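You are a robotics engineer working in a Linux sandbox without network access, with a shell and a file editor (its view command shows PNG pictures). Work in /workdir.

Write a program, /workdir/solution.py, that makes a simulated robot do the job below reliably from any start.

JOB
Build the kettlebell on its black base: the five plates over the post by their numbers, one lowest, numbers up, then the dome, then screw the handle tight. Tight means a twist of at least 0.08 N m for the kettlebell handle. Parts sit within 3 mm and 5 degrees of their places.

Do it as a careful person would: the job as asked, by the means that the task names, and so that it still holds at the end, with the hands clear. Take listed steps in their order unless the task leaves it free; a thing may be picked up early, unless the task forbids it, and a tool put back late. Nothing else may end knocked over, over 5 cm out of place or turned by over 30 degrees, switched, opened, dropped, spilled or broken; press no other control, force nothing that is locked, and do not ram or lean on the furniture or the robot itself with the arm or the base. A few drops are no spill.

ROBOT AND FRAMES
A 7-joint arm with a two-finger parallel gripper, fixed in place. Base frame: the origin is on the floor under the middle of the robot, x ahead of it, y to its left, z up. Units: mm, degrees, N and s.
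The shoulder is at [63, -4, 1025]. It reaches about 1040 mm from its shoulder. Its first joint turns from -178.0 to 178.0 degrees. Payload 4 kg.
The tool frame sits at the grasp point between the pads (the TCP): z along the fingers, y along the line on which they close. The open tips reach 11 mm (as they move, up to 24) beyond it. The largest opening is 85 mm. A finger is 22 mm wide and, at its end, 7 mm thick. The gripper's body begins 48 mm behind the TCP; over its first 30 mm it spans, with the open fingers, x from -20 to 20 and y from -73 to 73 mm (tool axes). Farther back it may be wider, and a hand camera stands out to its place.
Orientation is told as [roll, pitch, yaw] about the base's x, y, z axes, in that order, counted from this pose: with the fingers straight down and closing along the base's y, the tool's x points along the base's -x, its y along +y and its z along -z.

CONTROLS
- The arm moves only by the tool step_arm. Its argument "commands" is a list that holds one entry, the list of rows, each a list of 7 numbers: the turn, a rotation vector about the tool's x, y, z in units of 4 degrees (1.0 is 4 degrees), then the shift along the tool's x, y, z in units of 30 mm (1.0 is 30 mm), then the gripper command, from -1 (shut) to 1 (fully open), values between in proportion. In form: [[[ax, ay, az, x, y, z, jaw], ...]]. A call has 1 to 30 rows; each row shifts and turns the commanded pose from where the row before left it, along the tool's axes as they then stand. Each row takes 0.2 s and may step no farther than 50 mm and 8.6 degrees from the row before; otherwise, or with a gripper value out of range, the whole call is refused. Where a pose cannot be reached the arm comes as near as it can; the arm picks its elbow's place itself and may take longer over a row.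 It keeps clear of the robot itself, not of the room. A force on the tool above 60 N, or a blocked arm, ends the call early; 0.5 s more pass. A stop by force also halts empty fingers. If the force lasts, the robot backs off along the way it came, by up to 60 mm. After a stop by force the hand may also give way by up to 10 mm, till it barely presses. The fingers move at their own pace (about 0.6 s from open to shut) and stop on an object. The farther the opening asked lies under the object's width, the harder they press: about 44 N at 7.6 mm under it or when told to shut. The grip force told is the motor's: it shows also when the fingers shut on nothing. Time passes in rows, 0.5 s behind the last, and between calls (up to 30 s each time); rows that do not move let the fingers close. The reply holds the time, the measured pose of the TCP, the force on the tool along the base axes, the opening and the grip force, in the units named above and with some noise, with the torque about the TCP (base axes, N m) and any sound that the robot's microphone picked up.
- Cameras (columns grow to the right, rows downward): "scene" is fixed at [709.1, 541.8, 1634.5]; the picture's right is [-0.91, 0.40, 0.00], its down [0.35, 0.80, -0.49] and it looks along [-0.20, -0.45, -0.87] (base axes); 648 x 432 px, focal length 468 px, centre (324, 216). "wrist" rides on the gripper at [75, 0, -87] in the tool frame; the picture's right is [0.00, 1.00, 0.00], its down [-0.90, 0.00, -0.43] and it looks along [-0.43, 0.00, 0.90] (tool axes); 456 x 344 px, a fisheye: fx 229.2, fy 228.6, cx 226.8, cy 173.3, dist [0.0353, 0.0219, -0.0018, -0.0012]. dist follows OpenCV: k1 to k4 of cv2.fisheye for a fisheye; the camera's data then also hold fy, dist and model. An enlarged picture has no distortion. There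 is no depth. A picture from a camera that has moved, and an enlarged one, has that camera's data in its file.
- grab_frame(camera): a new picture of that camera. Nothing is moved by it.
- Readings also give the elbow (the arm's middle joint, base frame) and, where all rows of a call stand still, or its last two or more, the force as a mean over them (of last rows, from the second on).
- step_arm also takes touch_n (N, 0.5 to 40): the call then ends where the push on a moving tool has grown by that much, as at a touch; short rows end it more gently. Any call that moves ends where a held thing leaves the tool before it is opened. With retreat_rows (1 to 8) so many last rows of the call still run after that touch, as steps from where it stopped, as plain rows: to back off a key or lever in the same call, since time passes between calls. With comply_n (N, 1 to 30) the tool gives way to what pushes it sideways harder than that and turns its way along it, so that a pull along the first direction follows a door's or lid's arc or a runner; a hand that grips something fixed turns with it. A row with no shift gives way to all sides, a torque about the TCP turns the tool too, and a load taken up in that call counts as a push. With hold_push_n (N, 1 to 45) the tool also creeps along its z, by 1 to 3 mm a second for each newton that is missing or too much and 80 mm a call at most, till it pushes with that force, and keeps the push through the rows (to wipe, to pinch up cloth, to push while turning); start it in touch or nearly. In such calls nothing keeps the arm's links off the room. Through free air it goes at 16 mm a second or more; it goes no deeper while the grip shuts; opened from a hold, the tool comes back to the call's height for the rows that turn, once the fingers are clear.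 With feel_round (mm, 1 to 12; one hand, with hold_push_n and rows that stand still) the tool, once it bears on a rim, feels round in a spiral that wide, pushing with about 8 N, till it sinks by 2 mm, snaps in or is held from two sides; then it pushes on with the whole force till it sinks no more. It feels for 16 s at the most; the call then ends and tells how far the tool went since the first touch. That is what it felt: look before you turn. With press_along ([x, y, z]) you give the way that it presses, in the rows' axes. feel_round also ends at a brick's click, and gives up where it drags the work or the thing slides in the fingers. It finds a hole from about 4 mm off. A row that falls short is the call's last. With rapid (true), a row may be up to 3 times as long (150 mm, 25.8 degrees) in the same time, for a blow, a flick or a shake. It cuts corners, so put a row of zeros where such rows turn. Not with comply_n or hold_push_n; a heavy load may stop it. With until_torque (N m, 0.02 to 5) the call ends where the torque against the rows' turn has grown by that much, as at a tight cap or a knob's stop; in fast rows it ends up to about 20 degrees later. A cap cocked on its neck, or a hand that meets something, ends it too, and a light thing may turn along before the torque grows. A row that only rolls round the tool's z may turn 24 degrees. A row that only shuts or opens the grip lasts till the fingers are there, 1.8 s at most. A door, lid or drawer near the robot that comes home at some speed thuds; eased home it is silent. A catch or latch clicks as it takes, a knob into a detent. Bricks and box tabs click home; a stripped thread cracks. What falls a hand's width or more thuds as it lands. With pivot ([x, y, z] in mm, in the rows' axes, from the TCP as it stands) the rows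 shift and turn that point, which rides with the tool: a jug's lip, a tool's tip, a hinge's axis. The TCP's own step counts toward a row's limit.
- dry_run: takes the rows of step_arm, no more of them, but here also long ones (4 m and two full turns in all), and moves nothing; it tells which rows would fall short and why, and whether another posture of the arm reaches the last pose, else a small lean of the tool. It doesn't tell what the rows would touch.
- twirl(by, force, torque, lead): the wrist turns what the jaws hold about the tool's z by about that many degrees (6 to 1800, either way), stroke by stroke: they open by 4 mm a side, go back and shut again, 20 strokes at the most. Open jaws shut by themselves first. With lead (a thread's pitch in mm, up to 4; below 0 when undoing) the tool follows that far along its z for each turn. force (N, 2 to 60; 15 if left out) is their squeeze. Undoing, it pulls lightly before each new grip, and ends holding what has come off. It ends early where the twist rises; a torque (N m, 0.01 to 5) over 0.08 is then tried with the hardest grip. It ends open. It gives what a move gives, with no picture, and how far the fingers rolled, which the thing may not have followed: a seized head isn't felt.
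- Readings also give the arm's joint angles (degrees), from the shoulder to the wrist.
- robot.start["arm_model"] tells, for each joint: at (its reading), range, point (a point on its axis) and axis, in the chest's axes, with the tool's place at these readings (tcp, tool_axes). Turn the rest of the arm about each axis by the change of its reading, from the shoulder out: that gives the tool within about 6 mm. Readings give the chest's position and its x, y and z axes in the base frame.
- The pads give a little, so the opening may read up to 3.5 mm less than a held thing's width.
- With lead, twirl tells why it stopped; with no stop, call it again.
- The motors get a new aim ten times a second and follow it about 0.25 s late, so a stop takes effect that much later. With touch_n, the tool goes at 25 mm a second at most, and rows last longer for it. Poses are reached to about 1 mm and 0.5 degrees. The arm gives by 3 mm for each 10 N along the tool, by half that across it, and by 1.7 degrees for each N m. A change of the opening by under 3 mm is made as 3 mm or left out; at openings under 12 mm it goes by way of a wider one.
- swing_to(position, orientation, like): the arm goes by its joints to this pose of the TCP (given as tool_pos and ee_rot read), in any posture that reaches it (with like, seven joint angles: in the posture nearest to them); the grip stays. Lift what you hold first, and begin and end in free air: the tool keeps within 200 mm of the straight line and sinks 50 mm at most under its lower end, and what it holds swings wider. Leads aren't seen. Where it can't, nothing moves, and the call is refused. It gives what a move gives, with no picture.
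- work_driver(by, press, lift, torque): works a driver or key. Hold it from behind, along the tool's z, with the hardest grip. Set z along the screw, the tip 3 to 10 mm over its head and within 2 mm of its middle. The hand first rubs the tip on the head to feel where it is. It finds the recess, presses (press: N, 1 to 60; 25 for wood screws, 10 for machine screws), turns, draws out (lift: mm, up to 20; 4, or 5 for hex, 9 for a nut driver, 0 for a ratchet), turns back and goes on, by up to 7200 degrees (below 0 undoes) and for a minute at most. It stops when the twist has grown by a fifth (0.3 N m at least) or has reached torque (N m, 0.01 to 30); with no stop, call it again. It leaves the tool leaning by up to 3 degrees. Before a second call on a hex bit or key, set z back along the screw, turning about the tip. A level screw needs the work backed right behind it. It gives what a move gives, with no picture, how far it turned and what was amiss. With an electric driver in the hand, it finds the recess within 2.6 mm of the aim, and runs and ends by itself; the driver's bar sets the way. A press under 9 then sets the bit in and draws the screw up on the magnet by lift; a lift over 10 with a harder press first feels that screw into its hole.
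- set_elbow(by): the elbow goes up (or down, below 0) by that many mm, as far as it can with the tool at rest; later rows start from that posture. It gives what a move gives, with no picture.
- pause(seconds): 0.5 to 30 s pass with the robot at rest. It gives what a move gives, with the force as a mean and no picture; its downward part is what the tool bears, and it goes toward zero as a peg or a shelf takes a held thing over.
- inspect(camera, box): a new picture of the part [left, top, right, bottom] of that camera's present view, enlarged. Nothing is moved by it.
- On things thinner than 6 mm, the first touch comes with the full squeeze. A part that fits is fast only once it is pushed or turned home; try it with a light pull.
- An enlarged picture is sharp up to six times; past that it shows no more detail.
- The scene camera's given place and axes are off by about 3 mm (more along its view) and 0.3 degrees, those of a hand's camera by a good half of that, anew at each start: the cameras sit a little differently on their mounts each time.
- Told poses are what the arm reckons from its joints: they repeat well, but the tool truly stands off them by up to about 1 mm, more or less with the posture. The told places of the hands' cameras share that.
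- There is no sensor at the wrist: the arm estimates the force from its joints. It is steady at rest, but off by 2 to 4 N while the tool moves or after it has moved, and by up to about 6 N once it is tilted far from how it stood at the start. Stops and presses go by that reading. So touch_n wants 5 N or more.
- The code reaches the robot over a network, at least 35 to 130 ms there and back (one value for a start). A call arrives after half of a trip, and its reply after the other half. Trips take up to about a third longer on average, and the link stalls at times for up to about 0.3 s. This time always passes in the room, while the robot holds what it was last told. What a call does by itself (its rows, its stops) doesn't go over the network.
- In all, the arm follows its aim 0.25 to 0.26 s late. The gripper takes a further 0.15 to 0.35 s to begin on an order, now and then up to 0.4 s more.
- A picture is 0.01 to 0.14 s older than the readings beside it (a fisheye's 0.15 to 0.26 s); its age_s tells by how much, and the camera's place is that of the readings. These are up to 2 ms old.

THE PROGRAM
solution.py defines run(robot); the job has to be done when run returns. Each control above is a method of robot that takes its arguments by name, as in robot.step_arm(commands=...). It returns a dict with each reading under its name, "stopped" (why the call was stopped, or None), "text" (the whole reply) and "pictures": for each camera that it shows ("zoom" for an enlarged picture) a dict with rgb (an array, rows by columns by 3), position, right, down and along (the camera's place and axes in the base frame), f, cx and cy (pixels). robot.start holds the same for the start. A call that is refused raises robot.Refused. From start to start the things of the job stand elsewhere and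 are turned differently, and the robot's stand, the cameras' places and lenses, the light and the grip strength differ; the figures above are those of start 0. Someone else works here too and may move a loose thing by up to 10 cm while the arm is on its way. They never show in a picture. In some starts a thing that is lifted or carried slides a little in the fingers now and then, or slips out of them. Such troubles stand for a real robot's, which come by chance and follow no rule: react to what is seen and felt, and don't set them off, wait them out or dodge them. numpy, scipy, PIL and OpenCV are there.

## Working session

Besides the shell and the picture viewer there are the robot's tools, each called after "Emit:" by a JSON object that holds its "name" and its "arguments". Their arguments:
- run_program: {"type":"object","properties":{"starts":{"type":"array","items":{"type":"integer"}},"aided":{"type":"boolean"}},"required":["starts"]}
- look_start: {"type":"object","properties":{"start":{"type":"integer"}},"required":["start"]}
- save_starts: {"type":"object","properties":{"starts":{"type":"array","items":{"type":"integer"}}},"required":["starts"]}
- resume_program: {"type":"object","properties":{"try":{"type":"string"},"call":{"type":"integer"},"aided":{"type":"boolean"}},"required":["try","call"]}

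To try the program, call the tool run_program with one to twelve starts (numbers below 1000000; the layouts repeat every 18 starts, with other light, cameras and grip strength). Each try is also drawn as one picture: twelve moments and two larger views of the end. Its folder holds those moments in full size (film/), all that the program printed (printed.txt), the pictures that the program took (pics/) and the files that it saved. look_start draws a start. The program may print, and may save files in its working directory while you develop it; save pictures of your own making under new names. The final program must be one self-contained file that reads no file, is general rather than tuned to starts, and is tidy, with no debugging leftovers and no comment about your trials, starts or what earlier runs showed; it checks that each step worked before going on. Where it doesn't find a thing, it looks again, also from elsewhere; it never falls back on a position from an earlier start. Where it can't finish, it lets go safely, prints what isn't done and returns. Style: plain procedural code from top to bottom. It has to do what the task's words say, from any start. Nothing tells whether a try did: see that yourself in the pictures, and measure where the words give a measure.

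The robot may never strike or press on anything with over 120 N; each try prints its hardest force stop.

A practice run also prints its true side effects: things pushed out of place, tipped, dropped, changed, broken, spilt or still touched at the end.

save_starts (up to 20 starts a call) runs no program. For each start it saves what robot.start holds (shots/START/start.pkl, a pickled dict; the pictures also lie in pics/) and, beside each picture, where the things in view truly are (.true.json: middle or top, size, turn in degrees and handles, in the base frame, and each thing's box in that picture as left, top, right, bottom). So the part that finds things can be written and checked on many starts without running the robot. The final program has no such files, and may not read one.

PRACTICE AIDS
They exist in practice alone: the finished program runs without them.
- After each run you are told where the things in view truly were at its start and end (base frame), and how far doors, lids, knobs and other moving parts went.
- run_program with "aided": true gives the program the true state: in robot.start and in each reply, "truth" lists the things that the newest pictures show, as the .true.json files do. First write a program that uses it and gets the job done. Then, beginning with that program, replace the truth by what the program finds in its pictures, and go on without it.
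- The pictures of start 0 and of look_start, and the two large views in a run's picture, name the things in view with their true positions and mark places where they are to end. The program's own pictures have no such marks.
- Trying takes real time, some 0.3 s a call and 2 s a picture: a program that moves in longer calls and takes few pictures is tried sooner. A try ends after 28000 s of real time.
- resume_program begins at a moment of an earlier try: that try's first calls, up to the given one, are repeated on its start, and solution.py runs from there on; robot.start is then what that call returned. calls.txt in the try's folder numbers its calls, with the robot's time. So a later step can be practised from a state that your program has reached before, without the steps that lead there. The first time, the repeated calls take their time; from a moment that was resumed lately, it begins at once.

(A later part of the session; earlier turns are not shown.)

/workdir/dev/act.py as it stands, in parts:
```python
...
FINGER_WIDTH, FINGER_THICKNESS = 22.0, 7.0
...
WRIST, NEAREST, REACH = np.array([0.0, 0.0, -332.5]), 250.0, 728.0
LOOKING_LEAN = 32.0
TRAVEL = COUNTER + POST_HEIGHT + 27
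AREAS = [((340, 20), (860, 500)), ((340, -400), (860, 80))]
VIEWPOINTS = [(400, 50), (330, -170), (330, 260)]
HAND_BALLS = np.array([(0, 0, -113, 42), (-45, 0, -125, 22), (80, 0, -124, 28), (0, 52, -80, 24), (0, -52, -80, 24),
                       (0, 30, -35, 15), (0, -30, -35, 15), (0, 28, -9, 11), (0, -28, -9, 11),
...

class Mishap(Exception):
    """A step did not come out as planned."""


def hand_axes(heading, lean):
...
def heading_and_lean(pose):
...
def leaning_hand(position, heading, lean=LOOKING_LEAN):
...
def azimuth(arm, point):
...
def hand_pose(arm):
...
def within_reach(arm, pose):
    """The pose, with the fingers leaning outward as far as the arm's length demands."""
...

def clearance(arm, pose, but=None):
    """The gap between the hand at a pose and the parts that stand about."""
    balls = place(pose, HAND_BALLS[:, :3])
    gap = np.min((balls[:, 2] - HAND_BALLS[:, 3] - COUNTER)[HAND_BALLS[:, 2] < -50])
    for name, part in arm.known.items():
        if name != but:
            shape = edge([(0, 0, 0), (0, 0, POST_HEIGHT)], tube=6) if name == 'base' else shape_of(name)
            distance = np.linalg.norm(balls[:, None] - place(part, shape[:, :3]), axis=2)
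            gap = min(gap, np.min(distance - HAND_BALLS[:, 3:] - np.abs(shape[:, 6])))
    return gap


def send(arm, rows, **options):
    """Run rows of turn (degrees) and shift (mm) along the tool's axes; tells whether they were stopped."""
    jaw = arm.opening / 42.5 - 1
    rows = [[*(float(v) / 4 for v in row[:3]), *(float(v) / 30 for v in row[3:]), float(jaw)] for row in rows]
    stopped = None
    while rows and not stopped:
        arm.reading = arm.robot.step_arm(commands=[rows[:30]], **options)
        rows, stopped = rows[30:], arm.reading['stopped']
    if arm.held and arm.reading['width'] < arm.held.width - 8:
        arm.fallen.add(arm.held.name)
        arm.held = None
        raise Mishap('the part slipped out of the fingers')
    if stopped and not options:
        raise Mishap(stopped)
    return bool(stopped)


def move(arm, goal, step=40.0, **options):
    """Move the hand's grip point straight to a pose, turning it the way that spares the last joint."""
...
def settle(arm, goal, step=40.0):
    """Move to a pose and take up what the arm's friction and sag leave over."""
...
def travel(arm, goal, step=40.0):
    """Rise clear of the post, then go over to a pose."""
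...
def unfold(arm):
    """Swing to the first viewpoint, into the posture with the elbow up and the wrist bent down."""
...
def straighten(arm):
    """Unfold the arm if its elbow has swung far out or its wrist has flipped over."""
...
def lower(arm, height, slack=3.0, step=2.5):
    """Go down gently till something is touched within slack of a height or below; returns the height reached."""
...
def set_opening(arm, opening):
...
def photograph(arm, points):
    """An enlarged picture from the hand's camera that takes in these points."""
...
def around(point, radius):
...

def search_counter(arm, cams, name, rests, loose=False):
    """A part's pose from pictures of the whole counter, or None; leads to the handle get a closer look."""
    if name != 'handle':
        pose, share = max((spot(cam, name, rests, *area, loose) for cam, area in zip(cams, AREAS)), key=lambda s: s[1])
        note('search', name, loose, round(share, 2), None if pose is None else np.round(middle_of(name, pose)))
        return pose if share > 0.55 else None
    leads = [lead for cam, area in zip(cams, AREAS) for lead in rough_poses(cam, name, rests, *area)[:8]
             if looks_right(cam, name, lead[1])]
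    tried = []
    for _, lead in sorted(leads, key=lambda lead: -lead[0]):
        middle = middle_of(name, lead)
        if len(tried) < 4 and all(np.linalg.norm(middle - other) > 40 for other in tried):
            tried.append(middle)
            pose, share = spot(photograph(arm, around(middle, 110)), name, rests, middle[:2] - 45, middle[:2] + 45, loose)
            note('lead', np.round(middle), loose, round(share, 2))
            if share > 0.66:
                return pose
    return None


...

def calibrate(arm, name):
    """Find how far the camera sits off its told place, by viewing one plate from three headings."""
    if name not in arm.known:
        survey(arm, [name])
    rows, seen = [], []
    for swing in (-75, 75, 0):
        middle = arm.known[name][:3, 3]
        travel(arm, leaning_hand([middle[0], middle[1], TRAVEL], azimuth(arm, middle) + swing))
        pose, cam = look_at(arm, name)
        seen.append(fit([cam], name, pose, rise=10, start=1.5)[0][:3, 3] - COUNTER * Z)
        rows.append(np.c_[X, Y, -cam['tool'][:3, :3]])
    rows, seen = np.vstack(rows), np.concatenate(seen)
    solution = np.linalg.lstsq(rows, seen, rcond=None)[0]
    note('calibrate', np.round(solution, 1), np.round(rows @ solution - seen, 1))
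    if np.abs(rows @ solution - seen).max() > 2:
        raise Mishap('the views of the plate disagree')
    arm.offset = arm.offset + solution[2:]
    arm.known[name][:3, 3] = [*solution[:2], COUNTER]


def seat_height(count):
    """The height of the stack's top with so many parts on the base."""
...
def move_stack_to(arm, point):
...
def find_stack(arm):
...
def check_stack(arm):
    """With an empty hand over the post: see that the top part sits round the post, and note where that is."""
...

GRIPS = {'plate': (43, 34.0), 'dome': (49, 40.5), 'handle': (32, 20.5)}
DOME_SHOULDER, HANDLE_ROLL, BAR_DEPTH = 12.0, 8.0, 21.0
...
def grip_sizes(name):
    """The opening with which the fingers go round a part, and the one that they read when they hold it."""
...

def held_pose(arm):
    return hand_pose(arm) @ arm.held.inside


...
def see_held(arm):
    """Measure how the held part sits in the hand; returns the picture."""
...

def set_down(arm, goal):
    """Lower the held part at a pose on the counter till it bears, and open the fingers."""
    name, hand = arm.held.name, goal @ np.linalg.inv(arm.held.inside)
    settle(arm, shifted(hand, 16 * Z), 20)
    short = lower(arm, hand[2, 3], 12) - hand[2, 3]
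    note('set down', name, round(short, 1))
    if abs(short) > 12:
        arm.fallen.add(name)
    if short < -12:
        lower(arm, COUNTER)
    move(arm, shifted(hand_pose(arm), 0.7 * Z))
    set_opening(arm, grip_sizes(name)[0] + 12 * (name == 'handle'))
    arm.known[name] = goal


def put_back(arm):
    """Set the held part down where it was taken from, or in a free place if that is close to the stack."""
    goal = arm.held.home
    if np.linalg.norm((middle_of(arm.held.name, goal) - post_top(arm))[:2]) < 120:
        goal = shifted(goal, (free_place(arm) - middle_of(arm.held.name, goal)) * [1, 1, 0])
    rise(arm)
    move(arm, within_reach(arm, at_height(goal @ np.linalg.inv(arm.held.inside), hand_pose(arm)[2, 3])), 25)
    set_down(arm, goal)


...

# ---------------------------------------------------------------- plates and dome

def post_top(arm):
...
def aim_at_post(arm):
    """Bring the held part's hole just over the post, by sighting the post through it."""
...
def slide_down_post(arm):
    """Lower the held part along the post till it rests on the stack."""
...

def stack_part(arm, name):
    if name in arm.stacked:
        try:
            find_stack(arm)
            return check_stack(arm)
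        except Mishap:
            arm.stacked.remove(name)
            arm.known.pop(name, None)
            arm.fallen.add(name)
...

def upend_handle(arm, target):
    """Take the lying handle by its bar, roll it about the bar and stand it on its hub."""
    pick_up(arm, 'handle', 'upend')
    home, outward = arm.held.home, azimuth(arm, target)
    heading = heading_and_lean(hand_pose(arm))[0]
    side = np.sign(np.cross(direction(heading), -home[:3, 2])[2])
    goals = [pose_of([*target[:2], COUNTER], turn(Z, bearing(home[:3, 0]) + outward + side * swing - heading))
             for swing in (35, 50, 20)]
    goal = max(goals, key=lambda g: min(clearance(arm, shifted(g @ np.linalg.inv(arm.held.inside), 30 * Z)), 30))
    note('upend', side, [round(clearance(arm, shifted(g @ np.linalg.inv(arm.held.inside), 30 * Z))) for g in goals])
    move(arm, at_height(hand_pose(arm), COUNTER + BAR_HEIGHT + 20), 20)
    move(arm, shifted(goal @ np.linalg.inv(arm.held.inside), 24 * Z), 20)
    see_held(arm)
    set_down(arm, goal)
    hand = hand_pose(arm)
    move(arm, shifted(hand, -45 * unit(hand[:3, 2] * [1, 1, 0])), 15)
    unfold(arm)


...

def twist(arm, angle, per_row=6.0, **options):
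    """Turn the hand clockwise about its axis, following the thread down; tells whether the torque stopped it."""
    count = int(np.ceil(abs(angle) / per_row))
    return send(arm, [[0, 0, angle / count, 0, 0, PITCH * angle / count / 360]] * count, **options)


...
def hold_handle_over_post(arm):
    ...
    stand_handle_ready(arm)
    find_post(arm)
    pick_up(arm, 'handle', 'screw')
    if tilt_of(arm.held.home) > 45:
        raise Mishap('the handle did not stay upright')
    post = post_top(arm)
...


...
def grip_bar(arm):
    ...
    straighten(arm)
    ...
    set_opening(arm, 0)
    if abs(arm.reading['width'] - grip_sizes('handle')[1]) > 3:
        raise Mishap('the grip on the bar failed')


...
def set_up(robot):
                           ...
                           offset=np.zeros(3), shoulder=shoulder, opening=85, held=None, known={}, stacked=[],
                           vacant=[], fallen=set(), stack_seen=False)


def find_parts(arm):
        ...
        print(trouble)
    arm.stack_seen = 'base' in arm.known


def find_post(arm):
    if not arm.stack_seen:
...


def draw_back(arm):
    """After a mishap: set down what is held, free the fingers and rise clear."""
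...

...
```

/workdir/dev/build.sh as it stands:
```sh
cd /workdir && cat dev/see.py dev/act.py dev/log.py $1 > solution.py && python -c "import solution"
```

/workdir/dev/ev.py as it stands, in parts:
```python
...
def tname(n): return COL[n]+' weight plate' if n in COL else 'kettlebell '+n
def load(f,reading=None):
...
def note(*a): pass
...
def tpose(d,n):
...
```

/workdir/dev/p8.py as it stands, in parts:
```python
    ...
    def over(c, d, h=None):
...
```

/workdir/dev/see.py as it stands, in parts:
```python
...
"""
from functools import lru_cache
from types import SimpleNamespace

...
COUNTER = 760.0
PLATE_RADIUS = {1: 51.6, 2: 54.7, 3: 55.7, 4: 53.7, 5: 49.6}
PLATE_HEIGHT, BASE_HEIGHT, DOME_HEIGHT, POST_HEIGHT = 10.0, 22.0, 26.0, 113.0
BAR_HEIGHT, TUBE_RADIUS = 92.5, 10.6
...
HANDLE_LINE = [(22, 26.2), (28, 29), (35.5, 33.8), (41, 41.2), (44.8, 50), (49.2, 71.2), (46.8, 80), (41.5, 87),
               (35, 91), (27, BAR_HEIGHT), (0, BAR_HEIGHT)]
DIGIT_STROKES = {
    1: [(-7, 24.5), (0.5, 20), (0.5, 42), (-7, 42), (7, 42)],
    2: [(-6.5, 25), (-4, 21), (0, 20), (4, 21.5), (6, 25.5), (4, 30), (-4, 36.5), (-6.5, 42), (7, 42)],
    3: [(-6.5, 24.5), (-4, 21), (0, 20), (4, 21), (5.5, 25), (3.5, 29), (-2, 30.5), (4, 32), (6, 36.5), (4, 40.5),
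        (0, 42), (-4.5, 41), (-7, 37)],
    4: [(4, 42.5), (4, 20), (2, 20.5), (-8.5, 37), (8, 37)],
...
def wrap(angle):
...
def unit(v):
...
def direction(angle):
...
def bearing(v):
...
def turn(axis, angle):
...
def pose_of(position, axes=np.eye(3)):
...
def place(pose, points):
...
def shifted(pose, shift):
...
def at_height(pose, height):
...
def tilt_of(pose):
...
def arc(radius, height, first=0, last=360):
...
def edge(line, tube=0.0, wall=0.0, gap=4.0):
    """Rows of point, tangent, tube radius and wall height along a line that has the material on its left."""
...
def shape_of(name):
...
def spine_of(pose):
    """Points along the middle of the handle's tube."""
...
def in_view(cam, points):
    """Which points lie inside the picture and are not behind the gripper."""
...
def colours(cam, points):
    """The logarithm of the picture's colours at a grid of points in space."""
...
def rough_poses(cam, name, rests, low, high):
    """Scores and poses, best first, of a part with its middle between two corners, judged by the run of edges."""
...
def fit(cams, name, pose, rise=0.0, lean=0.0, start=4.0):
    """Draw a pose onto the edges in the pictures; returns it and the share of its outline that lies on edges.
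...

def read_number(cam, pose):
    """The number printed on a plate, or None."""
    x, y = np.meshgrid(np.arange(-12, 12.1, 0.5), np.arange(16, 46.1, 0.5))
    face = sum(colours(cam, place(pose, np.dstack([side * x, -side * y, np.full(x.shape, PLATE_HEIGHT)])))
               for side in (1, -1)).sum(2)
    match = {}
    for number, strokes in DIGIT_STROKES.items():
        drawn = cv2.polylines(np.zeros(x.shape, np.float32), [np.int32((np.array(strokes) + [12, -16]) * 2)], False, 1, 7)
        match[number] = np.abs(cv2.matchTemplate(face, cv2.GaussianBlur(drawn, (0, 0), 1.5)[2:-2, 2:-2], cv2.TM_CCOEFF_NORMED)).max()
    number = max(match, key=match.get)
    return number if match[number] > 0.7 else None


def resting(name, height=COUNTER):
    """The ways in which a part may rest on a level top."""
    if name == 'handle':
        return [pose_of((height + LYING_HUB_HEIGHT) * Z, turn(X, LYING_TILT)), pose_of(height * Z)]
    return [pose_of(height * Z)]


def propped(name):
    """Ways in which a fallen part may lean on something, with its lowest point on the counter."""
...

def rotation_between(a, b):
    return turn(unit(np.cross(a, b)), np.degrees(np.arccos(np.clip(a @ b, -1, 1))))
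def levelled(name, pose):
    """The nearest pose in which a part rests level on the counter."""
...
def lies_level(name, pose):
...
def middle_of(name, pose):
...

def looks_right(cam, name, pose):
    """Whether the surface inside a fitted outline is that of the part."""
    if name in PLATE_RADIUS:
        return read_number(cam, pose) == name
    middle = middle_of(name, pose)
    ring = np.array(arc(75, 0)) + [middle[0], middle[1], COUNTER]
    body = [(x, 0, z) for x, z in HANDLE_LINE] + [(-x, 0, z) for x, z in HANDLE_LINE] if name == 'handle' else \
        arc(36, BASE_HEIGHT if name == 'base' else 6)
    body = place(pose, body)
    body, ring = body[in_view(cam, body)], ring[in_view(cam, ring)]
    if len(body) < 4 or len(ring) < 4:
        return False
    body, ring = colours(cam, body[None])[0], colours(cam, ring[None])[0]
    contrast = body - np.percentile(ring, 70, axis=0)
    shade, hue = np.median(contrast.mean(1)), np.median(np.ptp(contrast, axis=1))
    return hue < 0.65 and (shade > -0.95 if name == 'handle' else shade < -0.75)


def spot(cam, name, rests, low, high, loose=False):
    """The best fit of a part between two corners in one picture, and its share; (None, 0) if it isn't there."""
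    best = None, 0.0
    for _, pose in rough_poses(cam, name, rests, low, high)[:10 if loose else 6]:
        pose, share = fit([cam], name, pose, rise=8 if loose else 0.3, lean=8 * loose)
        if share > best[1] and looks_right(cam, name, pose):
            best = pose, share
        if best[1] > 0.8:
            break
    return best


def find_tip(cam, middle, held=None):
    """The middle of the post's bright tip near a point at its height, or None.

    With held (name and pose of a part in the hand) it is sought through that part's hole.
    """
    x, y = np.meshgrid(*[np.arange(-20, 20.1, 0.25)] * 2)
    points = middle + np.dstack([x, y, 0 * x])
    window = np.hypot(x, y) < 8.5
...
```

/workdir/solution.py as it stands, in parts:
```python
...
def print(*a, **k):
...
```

```bash
cd /workdir; cp dev/act.py dev/act_v2.py; cp dev/see.py dev/see_v2.py; python - <<'E'
s=open('dev/see.py').read()
def rep(s,a,b,new):
    i=s.index(a); j=s.index(b,i); return s[:i]+new+s[j:]
s=s.replace("PLATE_HEIGHT, BASE_HEIGHT,","PLATE_HUE = {1: 0, 2: 33, 3: 53, 4: 126, 5: 211}\nPLATE_HEIGHT, BASE_HEIGHT,")
s=rep(s,"def read_number(","def resting(",'''def read_number(cam, pose):
    """The number printed on a plate, 0 if its upper face is blank, or None."""
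    x, y = np.meshgrid(np.arange(-12, 12.1, 0.5), np.arange(16, 46.1, 0.5))
    face = sum(colours(cam, place(pose, np.dstack([side * x, -side * y, np.full(x.shape, PLATE_HEIGHT)])))
               for side in (1, -1)) / 2
    match = {}
    for number, strokes in DIGIT_STROKES.items():
        drawn = np.zeros(x.shape, np.float32)
        cv2.polylines(drawn, [np.int32((np.array(strokes) + [12, -16]) * 2)], False, 1, 7)
        drawn = cv2.GaussianBlur(drawn, (0, 0), 1.5)[2:-2, 2:-2]
        match[number] = np.abs(cv2.matchTemplate(face.sum(2), drawn, cv2.TM_CCOEFF_NORMED)).max()
    number = max(match, key=match.get)
    if match[number] > 0.7:
        return number
    return 0 if face[8:-8, 8:-8].std((0, 1)).max() < 0.1 else None


''')
s=rep(s,"def propped(","def rotation_between(",'''def lowest_point(name, pose):
    shape = shape_of(name)
    return np.min(place(pose, shape[:, :3] - shape[:, 7:] * Z)[:, 2] - np.abs(shape[:, 6]))


def propped(name):
    """Ways in which a fallen part may lean on something, with its lowest point on the counter."""
    spins = {'dome': [0], 'handle': range(0, 360, 24)}.get(name, range(0, 180, 20))
    poses = [pose_of(np.zeros(3), turn(X, tilt) @ turn(Z, spin)) @ resting(name, 0)[0]
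             for tilt in (14, 30, 46, 62) for spin in spins]
    return [shifted(pose, (COUNTER - lowest_point(name, pose)) * Z) for pose in poses]


''')
s=rep(s,"def looks_right(","def find_tip(",'''def looks_right(cam, name, pose):
    """Whether the surface inside an outline is that of the part: by its number, or else by its colour."""
    number = name in PLATE_RADIUS and read_number(cam, pose)
    if number:
        return number == name
    ring = np.array(arc(75, 0) + arc(100, 0)) + [*middle_of(name, pose)[:2], COUNTER]
    tube = [(side * x, 0, z) for x, z in HANDLE_LINE for side in (1, -1)]
    body = place(pose, {'handle': tube, 'dome': arc(36, 6), 'base': arc(36, BASE_HEIGHT)}.get(name, arc(44, 10)))
    body, ring = body[in_view(cam, body)], ring[in_view(cam, ring)]
    if len(body) < 4 or len(ring) < 4:
        return False
    contrast = colours(cam, body[None])[0] - np.percentile(colours(cam, ring[None])[0], 70, axis=0)
    tint = contrast @ [direction(angle) for angle in (0, 120, 240)]
    shade, vivid = np.median(contrast.mean(1)), np.median(np.linalg.norm(tint, axis=1))
    if name in PLATE_RADIUS:
        hue = bearing(np.median(tint, axis=0))
        return vivid > 0.3 and name == min(PLATE_HUE, key=lambda other: abs(wrap(hue - PLATE_HUE[other])))
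    return vivid < 0.58 and (shade > -0.95 if name == 'handle' else shade < -0.75)


def likely_poses(cam, name, rests, low, high):
    return [lead for lead in rough_poses(cam, name, rests, low, high) if looks_right(cam, name, lead[1])]


def spot(cam, name, rests, low, high, loose=False):
    """The best fit of a part between two corners in one picture, and its share; (None, 0) if it isn't there."""
    best = None, 0.0
    for _, pose in (likely_poses if loose else rough_poses)(cam, name, rests, low, high)[:12 if loose else 6]:
        pose, share = fit([cam], name, pose, rise=8 if loose else 0.3, lean=8 * loose)
        if share > best[1] and looks_right(cam, name, pose):
            best = pose, share
        if best[1] > 0.8:
            break
    return best


''')
open('dev/see.py','w').write(s)

s=open('dev/act.py').read()
s=rep(s,"HAND_BALLS = ","class Mishap",'''BODY_BALLS = [(0, 0, -113, 42), (-45, 0, -125, 22), (80, 0, -124, 28), (0, 0, -180, 46), (0, 0, -255, 46), (*WRIST, 52)]


''')
s=rep(s,"def clearance(","def send(",'''def clearance(arm, pose, opening, but=None):
    """The gap between the hand at a pose and what stands about; the fingertips may rest on the counter."""
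    y = opening / 2
    finger = np.array([(11, y + 7, 0, -8), (-11, y + 7, 0, -8), (0, y + 5, -24, 12), (0, y + 18, -48, 15),
                       (0, y / 2 + 37, -70, 15), (0, 54, -92, 15)])
    balls = np.vstack([BODY_BALLS, finger, finger * [1, -1, 1, 1]])
    centres, radii = place(pose, balls[:, :3]), balls[:, 3]
    gap = np.min(centres[:, 2] - radii - COUNTER)
    for name, part in arm.known.items():
        if name != but:
            shape = shape_of(name)
            if name == 'base':
                shape = np.r_[shape, edge([(0, 0, 0), (0, 0, POST_HEIGHT - 4)], tube=6)]
            distance = np.linalg.norm(centres[:, None] - place(part, shape[:, :3]), axis=2)
            gap = min(gap, np.min(distance - radii[:, None] - np.abs(shape[:, 6])))
    return gap


''')
s=s.replace('''        arm.fallen.add(arm.held.name)
        arm.held = None
''','''        arm.fallen[arm.held.name] = middle_of(arm.held.name, held_pose(arm))
        arm.held = None
''')
s=rep(s,"def search_counter(","def calibrate(",'''def follow_leads(arm, views, name, rests, loose=False):
    """Take a closer look at the likeliest places of a part in these pictures; returns its pose or None."""
    leads = [lead for cam, area in views for lead in likely_poses(cam, name, rests, *area)]
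    tried = []
    for _, lead in sorted(leads, key=lambda lead: -lead[0]):
        middle = middle_of(name, lead)
        if len(tried) < 4 and all(np.linalg.norm(middle - other) > 40 for other in tried):
            tried.append(middle)
            cam = photograph(arm, around(middle, 110))
            pose, share = spot(cam, name, rests, middle[:2] - 45, middle[:2] + 45, loose)
            note('lead', name, np.round(middle), loose, round(share, 2), None if pose is None else (np.round(middle_of(name, pose), 1), round(tilt_of(pose))))
            if share > 0.64:
                return pose
    return None


def search_counter(arm, views, name, height):
    """A part's pose from pictures of the whole counter, or None; a fallen one may also be propped or on the stack."""
    rests = resting(name, height)
    if name == 'handle':
        pose = follow_leads(arm, views, name, rests)
    else:
        pose, share = max((spot(cam, name, rests, *area) for cam, area in views), key=lambda found: found[1])
        note('search', name, round(share, 2), None if pose is None else np.round(middle_of(name, pose)))
        pose = pose if share > (0.7 if name in arm.fallen else 0.55) else None
    if pose is None and name in arm.fallen and height == COUNTER:
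        lost = np.array([*arm.fallen[name][:2], COUNTER])
        view = photograph(arm, around(lost, 200)), (lost[:2] - 140, lost[:2] + 140)
        rests += resting(name, seat_height(len(arm.stacked)))[:1] + propped(name)
        pose = follow_leads(arm, [view], name, rests, loose=True)
    return pose


def survey(arm, wanted, height=COUNTER):
    """Look over the whole counter, from one viewpoint after another, till the wanted parts are found."""
    for x, y in VIEWPOINTS:
        travel(arm, at_height(hand_pose(arm), max(hand_pose(arm)[2, 3], TRAVEL + 30)))
        move(arm, leaning_hand([x, y, COUNTER + 350], 0, 33))
        views = [(photograph(arm, [(u, v, COUNTER) for u in np.linspace(low[0] - 30, high[0] + 60, 3)
                                   for v in (low[1] - 60, high[1] + 60)]), (low, high)) for low, high in AREAS]
        found = {name: search_counter(arm, views, name, height) for name in wanted}
        arm.known.update({name: pose for name, pose in found.items() if pose is not None})
        wanted = [name for name, pose in found.items() if pose is None]
        if not wanted:
            return
    raise Mishap(f'cannot find {wanted}')


def look_at(arm, name, height=COUNTER):
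    """From where the hand is, find a part near its last known place; returns its pose and the picture."""
    last, rests = middle_of(name, arm.known[name]), resting(name, height)
    loose = name in arm.fallen and height == COUNTER
    for reach in (25, 120):
        cam = photograph(arm, around(last, 65 + reach))
        pose, share = spot(cam, name, rests + [arm.known[name]] * loose, last[:2] - reach, last[:2] + reach, loose)
        note('look', name, reach, round(share, 2), None if pose is None else (np.round(middle_of(name, pose), 1), round(tilt_of(pose))))
        if share > 0.6:
            arm.known[name] = pose
            return pose, cam
    if height == COUNTER and name != 'base':
        del arm.known[name]
    raise Mishap(f'{name} is no longer where it was')


''')
s=rep(s,"GRIPS = {","def held_pose(",'''DOME_SHOULDER, WINDOW_WALL, HANDLE_ROLL, BAR_DEPTH, TIPPING_LEAN = 12.0, 37.5, 8.0, 21.0, 55.0
HUB_WIDTH, BOSS_WIDTH, BAR_WIDTH = 34.0, 40.5, 20.5
PITCH, THREAD_LEAD_IN, STROKE_END, FIRST_STROKE, TIGHT = 2.0, 7.0, -110.0, 265.0, 0.25
ABOVE_HANDLE = COUNTER + POST_HEIGHT + BAR_HEIGHT + 14
TRIES = 9

Grip = namedtuple('Grip', 'pose width opening use')


def corner_grip(point, heading, lean):
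    """A leaning hand with the lower corners of its fingertips beside a point, to take a low part as deep as can be."""
    corner = point + np.interp(lean, [0, 28, 32, TIPPING_LEAN], [-11, -2, -2, 2]) * direction(heading)
    return leaning_hand(corner, heading, lean) @ pose_of(FINGER_WIDTH / 2 * X)


def plate_grips(name, level, use):
    """Through both windows; or, only to shift the plate, by the rim outside one window."""
    band = PLATE_RADIUS[name] - WINDOW_WALL
    for heading in bearing(level[:3, 0]) + np.array([90, -90]):
        for lean in (32, 30, 28, 0, TIPPING_LEAN):
            fits = lean == TIPPING_LEAN if use == 'tip' else 28 <= lean <= 32
            yield Grip(corner_grip(level[:3, 3], heading, lean), HUB_WIDTH, HUB_WIDTH + 9, use if fits else 'shift')
        for lean, side in product((0, 32), (1, -1)):
            yield Grip(corner_grip(place(level, side * (WINDOW_WALL + band / 2) * X), heading, lean), band, band + 12, 'shift')


def dome_grips(level, outward):
    for swing, lean in product(range(-140, 141, 20), (32, 30, 28, 0)):
        pose = corner_grip(place(level, DOME_SHOULDER * Z), outward + swing, lean)
        yield Grip(pose, BOSS_WIDTH, BOSS_WIDTH + 8.5, 'stack' if lean else 'shift')


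def tube_grip(point, heading, lean, use):
    """A grip round the tube of the lying handle, with the fingertips down to the counter."""
    axes = hand_axes(heading, lean)
    corner = np.abs(axes[2, :2]) @ [FINGER_WIDTH / 2, BAR_WIDTH / 2 + 6 + FINGER_THICKNESS]
    tip = max(COUNTER, point[2] - 14) + corner
    return Grip(pose_of(point + axes[:, 2] * (tip - point[2]) / axes[2, 2], axes), BAR_WIDTH, BAR_WIDTH + 11.5, use)


def handle_grips(level, outward, use):
    """By the bar; or, only to shift the lying handle, by a side of its ring."""
    bar, hub = place(level, BAR_HEIGHT * Z), -unit(level[:3, 2] * [1, 1, 0])
    for heading in bearing(level[:3, 0]) + np.array([0, 180]):
        off = np.radians(outward - heading)
        lean = 28 * np.cos(off) * direction(heading)
        if tilt_of(level) < 45:
            for share, fit_for in ((0, use), (1, 'shift')):
                yield Grip(pose_of(bar - BAR_DEPTH * Z, hand_axes(heading, share * lean)), BAR_WIDTH, BAR_WIDTH + 11.5, fit_for)
            continue
        yield tube_grip(bar, heading, HANDLE_ROLL * hub, use)
        yield tube_grip(bar, heading, lean + HANDLE_ROLL * np.sin(off) * direction(heading + 90), 'shift')
        for side, share in product((1, -1), (0, 1)):
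            along = bearing(place(level, [side * 49.2, 0, 71.2]) - place(level, [side * 44.8, 0, 50]))
            along += 180 * (wrap(heading - bearing(level[:3, 0])) ** 2 > 1)
            lean = share * 28 * np.cos(np.radians(outward - along)) * direction(along)
            yield tube_grip(place(level, [side * 47, 0, 60.5]), along, lean, 'last resort')


def grips_on(arm, name, pose, use):
    """The ways to take a part that lies at a pose; those that don't serve the wanted use can only shift it."""
    level, outward = levelled(name, pose), azimuth(arm, middle_of(name, pose))
    grips = (handle_grips(level, outward, use) if name == 'handle' else
             dome_grips(level, outward) if name == 'dome' else plate_grips(name, level, use))
    return [grip._replace(pose=pose @ np.linalg.inv(level) @ grip.pose) for grip in grips]


def awkwardness(arm, pose, opening, but=None):
    """A cost of a hand's pose; above UNREACHABLE it cannot be taken."""
    heading, lean = heading_and_lean(pose)
    swing, gap = abs(wrap(heading - azimuth(arm, pose[:3, 3]))), clearance(arm, pose, opening, but)
    stretch = np.linalg.norm(place(pose, WRIST) - arm.shoulder)
    failed = sum(np.abs(pose - other)[:3].max(0) @ [40, 40, 40, 1] < 25 for other in arm.blocked)
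    return (swing + 20 * max(0, 8 - gap) + 300 * (gap < 1) + 400 * failed + 10 * max(0, np.linalg.norm(lean) - 56)
            + UNREACHABLE * (swing > 150 or not NEAREST < stretch < REACH + 4))


def choose_grip(arm, name, pose, use):
    """The best grip on a part, and its place in the list of grips."""
    grips = grips_on(arm, name, pose, use)
    costs = [round(awkwardness(arm, grip.pose, grip.opening, name), -1) + 300 * (grip.use != use) for grip in grips]
    return grips[np.argmin(costs)], np.argmin(costs)


def view_part(arm, name, use):
    """Go over a part and look at it, following it if it has moved; returns its pose and the picture."""
    straighten(arm)
    if name not in arm.known:
        survey(arm, [name])
    for _ in range(3):
        last = middle_of(name, arm.known[name])
        grip, _ = choose_grip(arm, name, arm.known[name], use)
        view = leaning_hand([*last[:2], TRAVEL], heading_and_lean(grip.pose)[0])
        if name == 'handle':
            aside = 110 * grip.pose[:3, 1] * np.sign(grip.pose[:3, 1] @ (arm.shoulder - last))
            view = at_height(shifted(grip.pose, aside * (tilt_of(arm.known[name]) < 45)), TRAVEL + 10)
        arm.opening = grip.opening
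        travel(arm, view)
        pose, cam = look_at(arm, name)
        if np.linalg.norm(middle_of(name, pose) - last) < 20:
            return pose, cam
    raise Mishap(f'{name} does not keep still')


def approach(arm, name, use):
    """Choose a grip, bring the hand close over it and look again; returns the part's pose and the grip."""
    pose, cam = view_part(arm, name, use)
    if name in PLATE_RADIUS and read_number(cam, pose) == 0:
        use = 'tip'
    grip, choice = choose_grip(arm, name, pose, use)
    note('choice', name, choice, grip.use, round(awkwardness(arm, grip.pose, grip.opening, name)), round(clearance(arm, grip.pose, grip.opening, name), 1))
    if awkwardness(arm, grip.pose, grip.opening, name) > UNREACHABLE:
        raise Mishap(f'{name} cannot be reached')
    arm.opening, upright = grip.opening, name == 'handle' and tilt_of(pose) < 45
    near = within_reach(arm, shifted(grip.pose, (48 if upright else 32) * upward(name, pose)))
    if np.abs(near - hand_pose(arm))[:3, :3].max() > 0.15 or not lies_level(name, pose):
        move(arm, within_reach(arm, at_height(near, max(hand_pose(arm)[2, 3], near[2, 3]))))
    move(arm, near)
    cams = [cam] * (name == 'handle' or not lies_level(name, pose)) + [photograph(arm, around(middle_of(name, pose), 75))]
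    pose, share = fit(cams, name, pose, rise=5, lean=5, start=3)
    note('free', name, round(share, 2), np.round(middle_of(name, pose), 1), round(tilt_of(pose), 1))
    if lies_level(name, pose):
        pose, share = fit(cams, name, levelled(name, pose), rise=0.5, start=2)
    note('close', name, round(share, 2), np.round(middle_of(name, pose), 1))
    if share < 0.5:
        raise Mishap(f'{name} is not under the fingers')
    arm.known[name] = pose
    return pose, grips_on(arm, name, pose, use)[choice]


def upward(name, pose):
    """The direction that would be straight up if the part lay level."""
    return pose[:3, :3] @ levelled(name, pose)[2, :3]


def pick_up(arm, name, use):
    """Grip a part as deep as it goes; arm.held.use tells what the grip that could be had is good for."""
    pose, grip = approach(arm, name, use)
    upright = name == 'handle' and tilt_of(pose) < 45
    up, spare = upward(name, pose), 2.0 if name == 'dome' else 0.5
    settle(arm, shifted(grip.pose, (36 if upright else 18) * up))
    arm.blocked.append(grip.pose)
    if lies_level(name, pose) and not upright and grip.use != 'last resort':
        short = lower(arm, grip.pose[2, 3]) - grip.pose[2, 3]
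        move(arm, shifted(grip.pose, (np.clip(short, -4, 20) + spare) * up))
    else:
        move(arm, shifted(grip.pose, spare * up), 3, touch_n=8)
        short = (hand_pose(arm)[:3, 3] - grip.pose[:3, 3]) @ up - spare
    note('touch', name, round(short, 1))
    if abs(short) > 4:
        raise Mishap(f'the fingers did not get down beside {name}')
    set_opening(arm, 0)
    note('grip', name, arm.reading['width'], round(grip.width, 1), np.round(hand_pose(arm)[:3, 3] - grip.pose[:3, 3], 1))
    if abs(arm.reading['width'] - grip.width) > 3:
        raise Mishap(f'the grip on {name} failed')
    arm.blocked.pop()
    inside = np.linalg.inv(hand_pose(arm)) @ pose
    inside[1, 3] = (np.linalg.inv(grip.pose) @ pose)[1, 3]
    arm.held = SimpleNamespace(name=name, width=arm.reading['width'], opening=grip.opening, use=grip.use,
                               inside=inside, home=levelled(name, pose))
    del arm.known[name]
    if name == 'dome' and 'handle' in arm.known:
        away = min((pose[:3, 3] - spine_of(arm.known['handle'])) * [1, 1, 0], key=np.linalg.norm)
        if np.linalg.norm(away) < 60:
            move(arm, shifted(hand_pose(arm), (62 - np.linalg.norm(away)) * unit(away) + 2 * Z), 4)


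''')
s=s.replace("LOOKING_LEAN = 32.0","LOOKING_LEAN, UNREACHABLE = 32.0, 5000")
s=rep(s,"def set_down(","# ---------------------------------------------------------------- plates and dome",'''def hand_at(arm, pose):
    """The hand's pose that puts the held part at a pose."""
    return pose @ np.linalg.inv(arm.held.inside)


def rise(arm):
    """Go straight up, till the fingers and what they hold are clear of the post."""
    hand = hand_pose(arm)
    hanging = max(0, hand[2, 3] - lowest_point(arm.held.name, held_pose(arm)) - 12) if arm.held else 0
    if hand[2, 3] < TRAVEL + hanging:
        move(arm, within_reach(arm, at_height(hand, TRAVEL + hanging)), 20)


def set_down(arm, goal):
    """Lower the held part at a pose on the counter till it bears, and open the fingers."""
    name, hand = arm.held.name, hand_at(arm, goal)
    settle(arm, shifted(hand, 16 * Z), 20)
    short = lower(arm, hand[2, 3], 12) - hand[2, 3]
    note('set down', name, round(short, 1))
    if abs(short) > 6:
        arm.fallen[name] = middle_of(name, goal)
    if short < -12:
        lower(arm, COUNTER)
    move(arm, shifted(hand_pose(arm), 0.7 * Z))
    set_opening(arm, arm.held.opening + 12 * (name == 'handle'))
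    arm.known[name] = goal


def free_place(arm, name):
    """Of the places where the plates lay at first, a near and empty one that is well clear of the stack."""
    others = [middle_of(other, pose) for other, pose in arm.known.items() if other != name]

    def merit(point):
        room = min(np.linalg.norm((point - other)[:2]) for other in others)
        return (min(np.linalg.norm((point - post_top(arm))[:2]), 300) - 0.3 * abs(point[1] + 100)
                - max(0, np.linalg.norm((point - arm.shoulder)[:2]) - 540) - 20 * max(0, 125 - room))

    return max((point + [x, y, 0] for point in arm.places for x in (20, 0) for y in (0, -30, 30)), key=merit)


def lay_out(arm):
    """Set the held part down in a free place, level and turned so that it is easy to take."""
    name, home, target = arm.held.name, arm.held.home, free_place(arm, arm.held.name)
    goals = []
    for swing in (0, 180) if name == 'handle' else (40, 140, 220, 320):
        goal = pose_of(home[:3, 3], turn(Z, azimuth(arm, target) + swing - bearing(home[:3, 0])) @ home[:3, :3])
        goals.append(shifted(goal, (target - middle_of(name, goal)) * [1, 1, 0]))
    goal = min(goals, key=lambda goal: awkwardness(arm, hand_at(arm, goal), arm.held.opening))
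    path = np.linspace(middle_of(name, held_pose(arm)), target, 20)
    if any(np.linalg.norm((path - part[:3, 3])[:, :2], axis=1).min() < 135 for part in arm.known.values()):
        rise(arm)
    else:
        move(arm, within_reach(arm, shifted(hand_pose(arm), 25 * Z)), 20)
    move(arm, within_reach(arm, at_height(hand_at(arm, goal), max(hand_pose(arm)[2, 3], hand_at(arm, goal)[2, 3] + 25))), 25)
    set_down(arm, goal)
    rise(arm)


def tip_over(arm):
    """Roll a plate that is held number down past the upright, stand it on its rim and let it sink over."""
    name, target = arm.held.name, free_place(arm, arm.held.name)
    ends = [leaning_hand(target + 40 * Z, azimuth(arm, target) + side, 5 - TIPPING_LEAN) for side in (90, -90)]
    end = max(ends, key=lambda hand: np.linalg.norm(place(hand, -150 * Z) - post_top(arm)) - 20 * max(0, 20 - clearance(arm, hand, 43)))
    rise(arm)
    move(arm, leaning_hand([*target[:2], TRAVEL], heading_and_lean(end)[0], TIPPING_LEAN), 25)
    move(arm, at_height(end, TRAVEL))
    goal = end @ arm.held.inside
    set_down(arm, shifted(goal, (COUNTER - lowest_point(name, goal)) * Z))
    del arm.known[name]
    arm.fallen[name] = target
    move(arm, hand_pose(arm) @ pose_of(-85 * Z), 8)
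    move(arm, at_height(hand_pose(arm), TRAVEL + 60))
    unfold(arm)


''')
s=rep(s,"def stack_part(","def upend_handle(",'''def landed_on_post(arm, name):
    """Find a part that was lost; tells whether it sits in its place on the stack after all."""
    survey(arm, [name])
    pose, post = arm.known[name], post_top(arm)
    if abs(pose[2, 3] - seat_height(len(arm.stacked))) > 8 or tilt_of(pose) > 10:
        return False
    arm.stacked.append(name)
    move_stack_to(arm, pose[:3, 3])
    try:
        check_stack(arm)
        return True
    except Mishap:
        arm.stacked.pop()
        move_stack_to(arm, post)
        arm.known[name] = pose
        return False


def stack_part(arm, name):
    if name in arm.stacked:
        arm.stacked.pop()
        arm.fallen[name] = arm.known.pop(name)[:3, 3]
    if name in arm.fallen:
        if name not in arm.known and landed_on_post(arm, name):
            return
    elif not arm.stack_seen:
        find_post(arm)
    for _ in range(4):
        pick_up(arm, name, 'stack')
        if arm.held.use == 'stack':
            break
        (tip_over if arm.held.use == 'tip' else lay_out)(arm)
    else:
        raise Mishap(f'{name} cannot be taken the right way')
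    if not aim_at_post(arm):
        arm.stack_seen = False
        find_stack(arm)
        if not aim_at_post(arm):
            raise Mishap('the post is not under the hole')
    slide_down_post(arm)
    pose = held_pose(arm)
    move(arm, shifted(hand_pose(arm), Z))
    set_opening(arm, arm.held.opening)
    arm.stacked.append(name)
    arm.known[name] = pose
    check_stack(arm)
    arm.stack_seen = True


# ---------------------------------------------------------------- the handle

''')
s=rep(s,"def upend_handle(","def twist(",'''def upend_handle(arm):
    """Roll the handle, held as it lay, about its bar and stand it on its hub."""
    home, target = arm.held.home, free_place(arm, 'handle')
    heading = heading_and_lean(hand_pose(arm))[0]
    side = np.sign(np.cross(direction(heading), -home[:3, 2])[2])
    goals = [pose_of(target, turn(Z, bearing(home[:3, 0]) + azimuth(arm, target) + side * swing - heading))
             for swing in (35, 50, 20)]
    goal = max(goals, key=lambda goal: min(clearance(arm, shifted(hand_at(arm, goal), 30 * Z), 44), 30))
    note('upend', side, [round(clearance(arm, shifted(hand_at(arm, g), 30 * Z), 44)) for g in goals])
    move(arm, at_height(hand_pose(arm), COUNTER + BAR_HEIGHT + 20), 20)
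    move(arm, shifted(hand_at(arm, goal), 24 * Z), 20)
    see_held(arm)
    set_down(arm, goal)
    hand = hand_pose(arm)
    move(arm, shifted(hand, -45 * unit(hand[:3, 2] * [1, 1, 0])), 15)
    unfold(arm)


def stand_handle_ready(arm):
    """Get the handle to stand on its hub in a free place, where it can be taken from straight above."""
    if 'handle' not in arm.known:
        survey(arm, ['handle'])
    for _ in range(4):
        pose = arm.known['handle']
        in_place = lies_level('handle', pose) and np.linalg.norm((middle_of('handle', pose) - free_place(arm, 'handle'))[:2]) < 70
        if in_place and tilt_of(pose) < 45:
            return
        pick_up(arm, 'handle', 'upend' if in_place else 'shift')
        (upend_handle if arm.held.use == 'upend' and tilt_of(arm.held.home) > 45 else lay_out)(arm)
    raise Mishap('the handle cannot be stood up')


''')
s=s.replace('''    if tilt_of(arm.held.home) > 45:
        raise Mishap('the handle did not stay upright')''','''    if tilt_of(arm.held.home) > 45 or arm.held.use != 'screw':
        raise Mishap('the handle does not stand ready')''')
s=s.replace("grip_sizes('handle')[1]","BAR_WIDTH")
s=s.replace("vacant=[], fallen=set(), stack_seen=False)","places=[], blocked=[], fallen={}, stack_seen=False)")
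s=s.replace("    arm.stack_seen = 'base' in arm.known\n","    arm.places = [arm.known[name][:3, 3].copy() for name in PLATE_RADIUS if name in arm.known]\n    if not arm.places:\n        raise Mishap('no plate is to be seen')\n    arm.stack_seen = 'base' in arm.known\n")
s=s.replace("            put_back(arm)","            lay_out(arm)").replace("arm.fallen.add(arm.held.name)\n            lower","arm.fallen[arm.held.name] = held_pose(arm)[:3, 3]\n            lower")
open('dev/act.py','w').write(s)
s=open('dev/see.py').read()
s=s.replace("from functools import lru_cache\n","from collections import namedtuple\nfrom functools import lru_cache\nfrom itertools import product\n")
open('dev/see.py','w').write(s)
E
grep -n "grip_sizes\|put_back\|vacant\|fallen.add\|plan_grip" dev/act.py; sh dev/build.sh
cat > /tmp/g1.py <<'E'
import sys,glob; sys.path.insert(0,'/workdir/dev'); sys.path.insert(0,'/workdir')
from ev import tpose,lc,tname
import pickle, json
import solution as S, numpy as np
from types import SimpleNamespace
for k in range(18):
    f=glob.glob('/workdir/shots/%d/pics/*scene*.true.json'%k)[0]; t=json.load(open(f)); t=t['things'] if isinstance(t,dict) and 'things' in t else t
    if k==0: print(type(t), str(t)[:300])
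    d={'truth':{x['name']:x for x in t}}
    known={n:tpose(d,n) for n in (1,2,3,4,5,'base','dome','handle') if tname(n) in d['truth']}
    arm=SimpleNamespace(shoulder=np.array([60,0,1025.]),known=known,blocked=[],stacked=[],places=[known[n][:3,3].copy() for n in range(1,6) if n in known])
    out=[]
    for n in (1,2,3,4,5,'dome','handle'):
        if n not in known: out.append('?'); continue
        p=S.levelled(n,known[n]); g,i=S.choose_grip(arm,n,p,'shift' if n=='handle' else 'stack')
        out.append('%s:%s%d c%d g%d'%(n,g.use[:2],i,S.awkwardness(arm,g.pose,g.opening,n),S.clearance(arm,g.pose,g.opening,n)))
        if n!='handle': arm.stacked.append(n); S.move_stack_to(arm,known['base'][:3,3])
    print(k,*out,np.round(S.free_place(arm,'handle')))
E
python /tmp/g1.py
```

```text
<class 'list'> [{'name': 'kettlebell base', 'centre': [674.0, 41.0, 816.0], 'size': [97.0, 97.0, 113.0], 'yaw': 17.0, 'tilt': 0, 'foot_top_z': [760.0, 873.0], 'box': [220, 198, 267, 244]}, {'name': 'red weight plate', 'centre': [540.0, -15.0, 765.0], 'size': [104.0, 101.0, 10.0], 'yaw': -79.0, 'tilt': 0, 'foot_top
0 1:st0 c12 g8 2:st0 c40 g8 3:st0 c8 g8 4:st9 c22 g8 5:st1 c72 g8 dome:st28 c0 g10 handle:sh7 c7 g8 [ 550. -214.  760.]
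1 1:st1 c15 g8 2:st0 c49 g8 3:st0 c19 g8 4:st9 c47 g8 5:st2 c17 g8 dome:st28 c0 g13 handle:sh6 c29 g8 [ 452. -135.  760.]
2 1:st0 c14 g8 2:st9 c36 g8 3:st9 c37 g8 4:st0 c69 g8 5:st9 c1 g8 dome:st28 c0 g12 handle:sh7 c77 g8 [ 527. -158.  760.]
3 1:st9 c10 g8 2:st0 c86 g8 3:st0 c42 g8 4:st0 c50 g8 5:st9 c24 g8 dome:st28 c0 g20 handle:sh6 c1 g8 [ 518. -205.  760.]
4 1:st0 c86 g8 2:st0 c29 g8 3:st0 c22 g8 4:st9 c2 g8 5:st9 c74 g8 dome:st28 c0 g20 handle:sh1 c1 g8 [ 577. -216.  760.]
5 1:st0 c80 g8 2:st0 c51 g8 3:st0 c2 g8 4:st0 c76 g8 5:st9 c62 g8 dome:st28 c0 g20 handle:sh6 c74 g8 [ 538. -148.  760.]
6 1:st0 c17 g8 2:st0 c66 g8 3:st0 c18 g8 4:st9 c43 g8 5:st9 c42 g8 dome:st28 c0 g20 handle:sh6 c23 g8 [ 466. -158.  760.]
7 1:st9 c49 g8 2:st0 c43 g8 3:st0 c32 g8 4:st9 c0 g8 5:st9 c52 g8 dome:st28 c0 g13 handle:sh0 c6 g8 [ 545. -173.  760.]
8 1:st0 c46 g7 2:st0 c28 g8 3:st0 c58 g8 4:st0 c90 g8 5:st0 c92 g8 dome:st28 c0 g20 handle:sh0 c28 g8 [ 513. -159.  760.]
9 1:st0 c70 g8 2:st0 c73 g8 3:st0 c51 g8 4:st9 c75 g8 5:st0 c5 g8 dome:st28 c0 g20 handle:sh0 c22 g8 [ 501. -221.  760.]
10 1:st0 c15 g8 2:st0 c85 g8 3:st9 c67 g7 4:st0 c21 g8 5:st0 c28 g8 dome:st28 c0 g20 handle:sh0 c9 g79 [ 525. -124.  760.]
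11 1:st9 c64 g8 2:st0 c46 g8 3:st0 c28 g7 4:st0 c65 g8 5:st0 c29 g8 dome:st28 c0 g20 handle:sh0 c18 g8 [ 465. -121.  760.]
12 1:st0 c5 g8 2:st9 c29 g8 3:st0 c81 g8 4:st9 c45 g8 5:st9 c54 g8 dome:st28 c0 g20 handle:sh6 c63 g8 [ 470. -100.  760.]
13 1:st9 c4 g8 2:st0 c25 g8 3:st0 c69 g8 4:st9 c31 g8 5:st9 c26 g8 dome:st28 c0 g15 handle:sh1 c66 g8 [ 554. -208.  760.]
14 1:st0 c6 g8 2:st0 c39 g8 3:st9 c79 g8 4:st0 c88 g8 5:st0 c5 g8 dome:st28 c0 g20 handle:sh6 c31 g8 [546. -94. 760.]
15 1:st9 c0 g8 2:st0 c41 g8 3:st0 c63 g8 4:st0 c31 g8 5:st0 c63 g8 dome:st28 c0 g20 handle:sh6 c9 g8 [523. -99. 760.]
16 1:st0 c54 g8 2:st9 c70 g8 3:st0 c33 g8 4:st0 c8 g8 5:st0 c67 g8 dome:st28 c0 g20 handle:sh6 c19 g8 [ 498. -112.  760.]
17 1:st0 c41 g8 2:st9 c56 g8 3:st0 c13 g8 4:st0 c36 g8 5:st0 c13 g8 dome:st28 c0 g20 handle:sh6 c53 g8 [ 549. -110.  760.]
```

```bash
cd /workdir; python - <<'E'
s=open('dev/act.py').read()
def rep(s,a,b,new):
    i=s.index(a); j=s.index(b,i); return s[:i]+new+s[j:]
s=s.replace('''    tip = max(COUNTER, point[2] - 14) + corner
    return Grip(pose_of(point + axes[:, 2] * (tip - point[2]) / axes[2, 2], axes), BAR_WIDTH, BAR_WIDTH + 11.5, use)''','''    pose = pose_of(point + axes[:, 2] * (COUNTER + corner - point[2]) / axes[2, 2], axes)
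    return Grip(pose, BAR_WIDTH, BAR_WIDTH + 11.5, use)''')
s=s.replace(" and grip.use != 'last resort'","")
s=rep(s,"def find_post(","def draw_back(",'''def fetch_stack(arm):
    """Lift the base a little by its post and bring it near enough for an upright hand."""
    post, outward = post_top(arm), azimuth(arm, post_top(arm))
    shift = (FARTHEST - 20 - np.linalg.norm((post - arm.shoulder)[:2])) * direction(outward)
    grip = corner_grip(post - 12 * Z, outward, LOOKING_LEAN)
    arm.opening = 30
    settle(arm, shifted(grip, 20 * Z))
    if move(arm, grip, 5, touch_n=12):
        raise Mishap('the fingers did not get down beside the post')
    set_opening(arm, 0)
    for step in (10 * Z, 10 * Z + shift, shift):
        move(arm, shifted(grip, step), 6)
    note('fetch', arm.reading['width'], arm.reading['force'])
    set_opening(arm, 40)
    rise(arm)
    move_stack_to(arm, post + shift)


def find_post(arm):
    if not arm.stack_seen:
        find_stack(arm)
    arm.stack_seen = False
    check_stack(arm)
    if np.linalg.norm((post_top(arm) - arm.shoulder)[:2]) > FARTHEST:
        fetch_stack(arm)
        check_stack(arm)
    arm.stack_seen = True


''')
s=s.replace("TRIES = 9","FARTHEST, TRIES = 682.0, 9")
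open('dev/act.py','w').write(s)
E
cat > dev/harness.py <<'E'


# DEV: let go of each part once near the post
_move = move
_H = SimpleNamespace(done=set(), rng=None, want=DROP if 'DROP' in globals() else (1, 2, 3, 4, 5, 'dome', 'handle'))
def move(arm, goal, step=40.0, **options):
    h = arm.held
    if h and h.name in _H.want and h.name not in _H.done and h.use in ('stack', 'screw') and 'base' in arm.known:
        here, post = hand_pose(arm), post_top(arm)
        if np.linalg.norm((goal[:3, 3] - post)[:2]) < 20 and np.linalg.norm((here[:3, 3] - post)[:2]) > 60:
            if _H.rng is None: _H.rng = np.random.default_rng(int(arm.lens['rgb'].sum()) % 100003)
            _H.done.add(h.name)
            d = _H.rng.uniform(3, 85)
            back = unit((here[:3, 3] - goal[:3, 3]) * [1, 1, 0])
            _move(arm, within_reach(arm, shifted(goal, d * back)), step)
            lost = middle_of(h.name, held_pose(arm))
            set_opening(arm, h.opening + 6)
            r = arm.robot.pause(seconds=1)
            r = arm.robot.grab_frame(camera='scene')
            tn = {1: 'red', 2: 'orange', 3: 'yellow', 4: 'green', 5: 'blue'}[h.name] + ' weight plate' if h.name in PLATE_RADIUS else 'kettlebell ' + h.name
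            t = {t['name']: t for t in r.get('truth') or []}.get(tn)
            note('DROP', h.name, 'd', round(d), t and (np.round(np.array(t['centre']) - [*post[:2], COUNTER]).tolist(), 'tilt', t['tilt'], 'yaw', t['yaw']))
            arm.fallen[h.name] = lost
            raise Mishap('dropped')
    return _move(arm, goal, step, **options)
_attempt = attempt
def attempt(arm, task, step, *a):
    if step is tighten: return False
    ok = _attempt(arm, task, step, *a)
    if not ok: note('FAILED', task)
    return ok
TRIES = 6
E
sh dev/build.sh dev/harness.py
```

```text
(no output)
```

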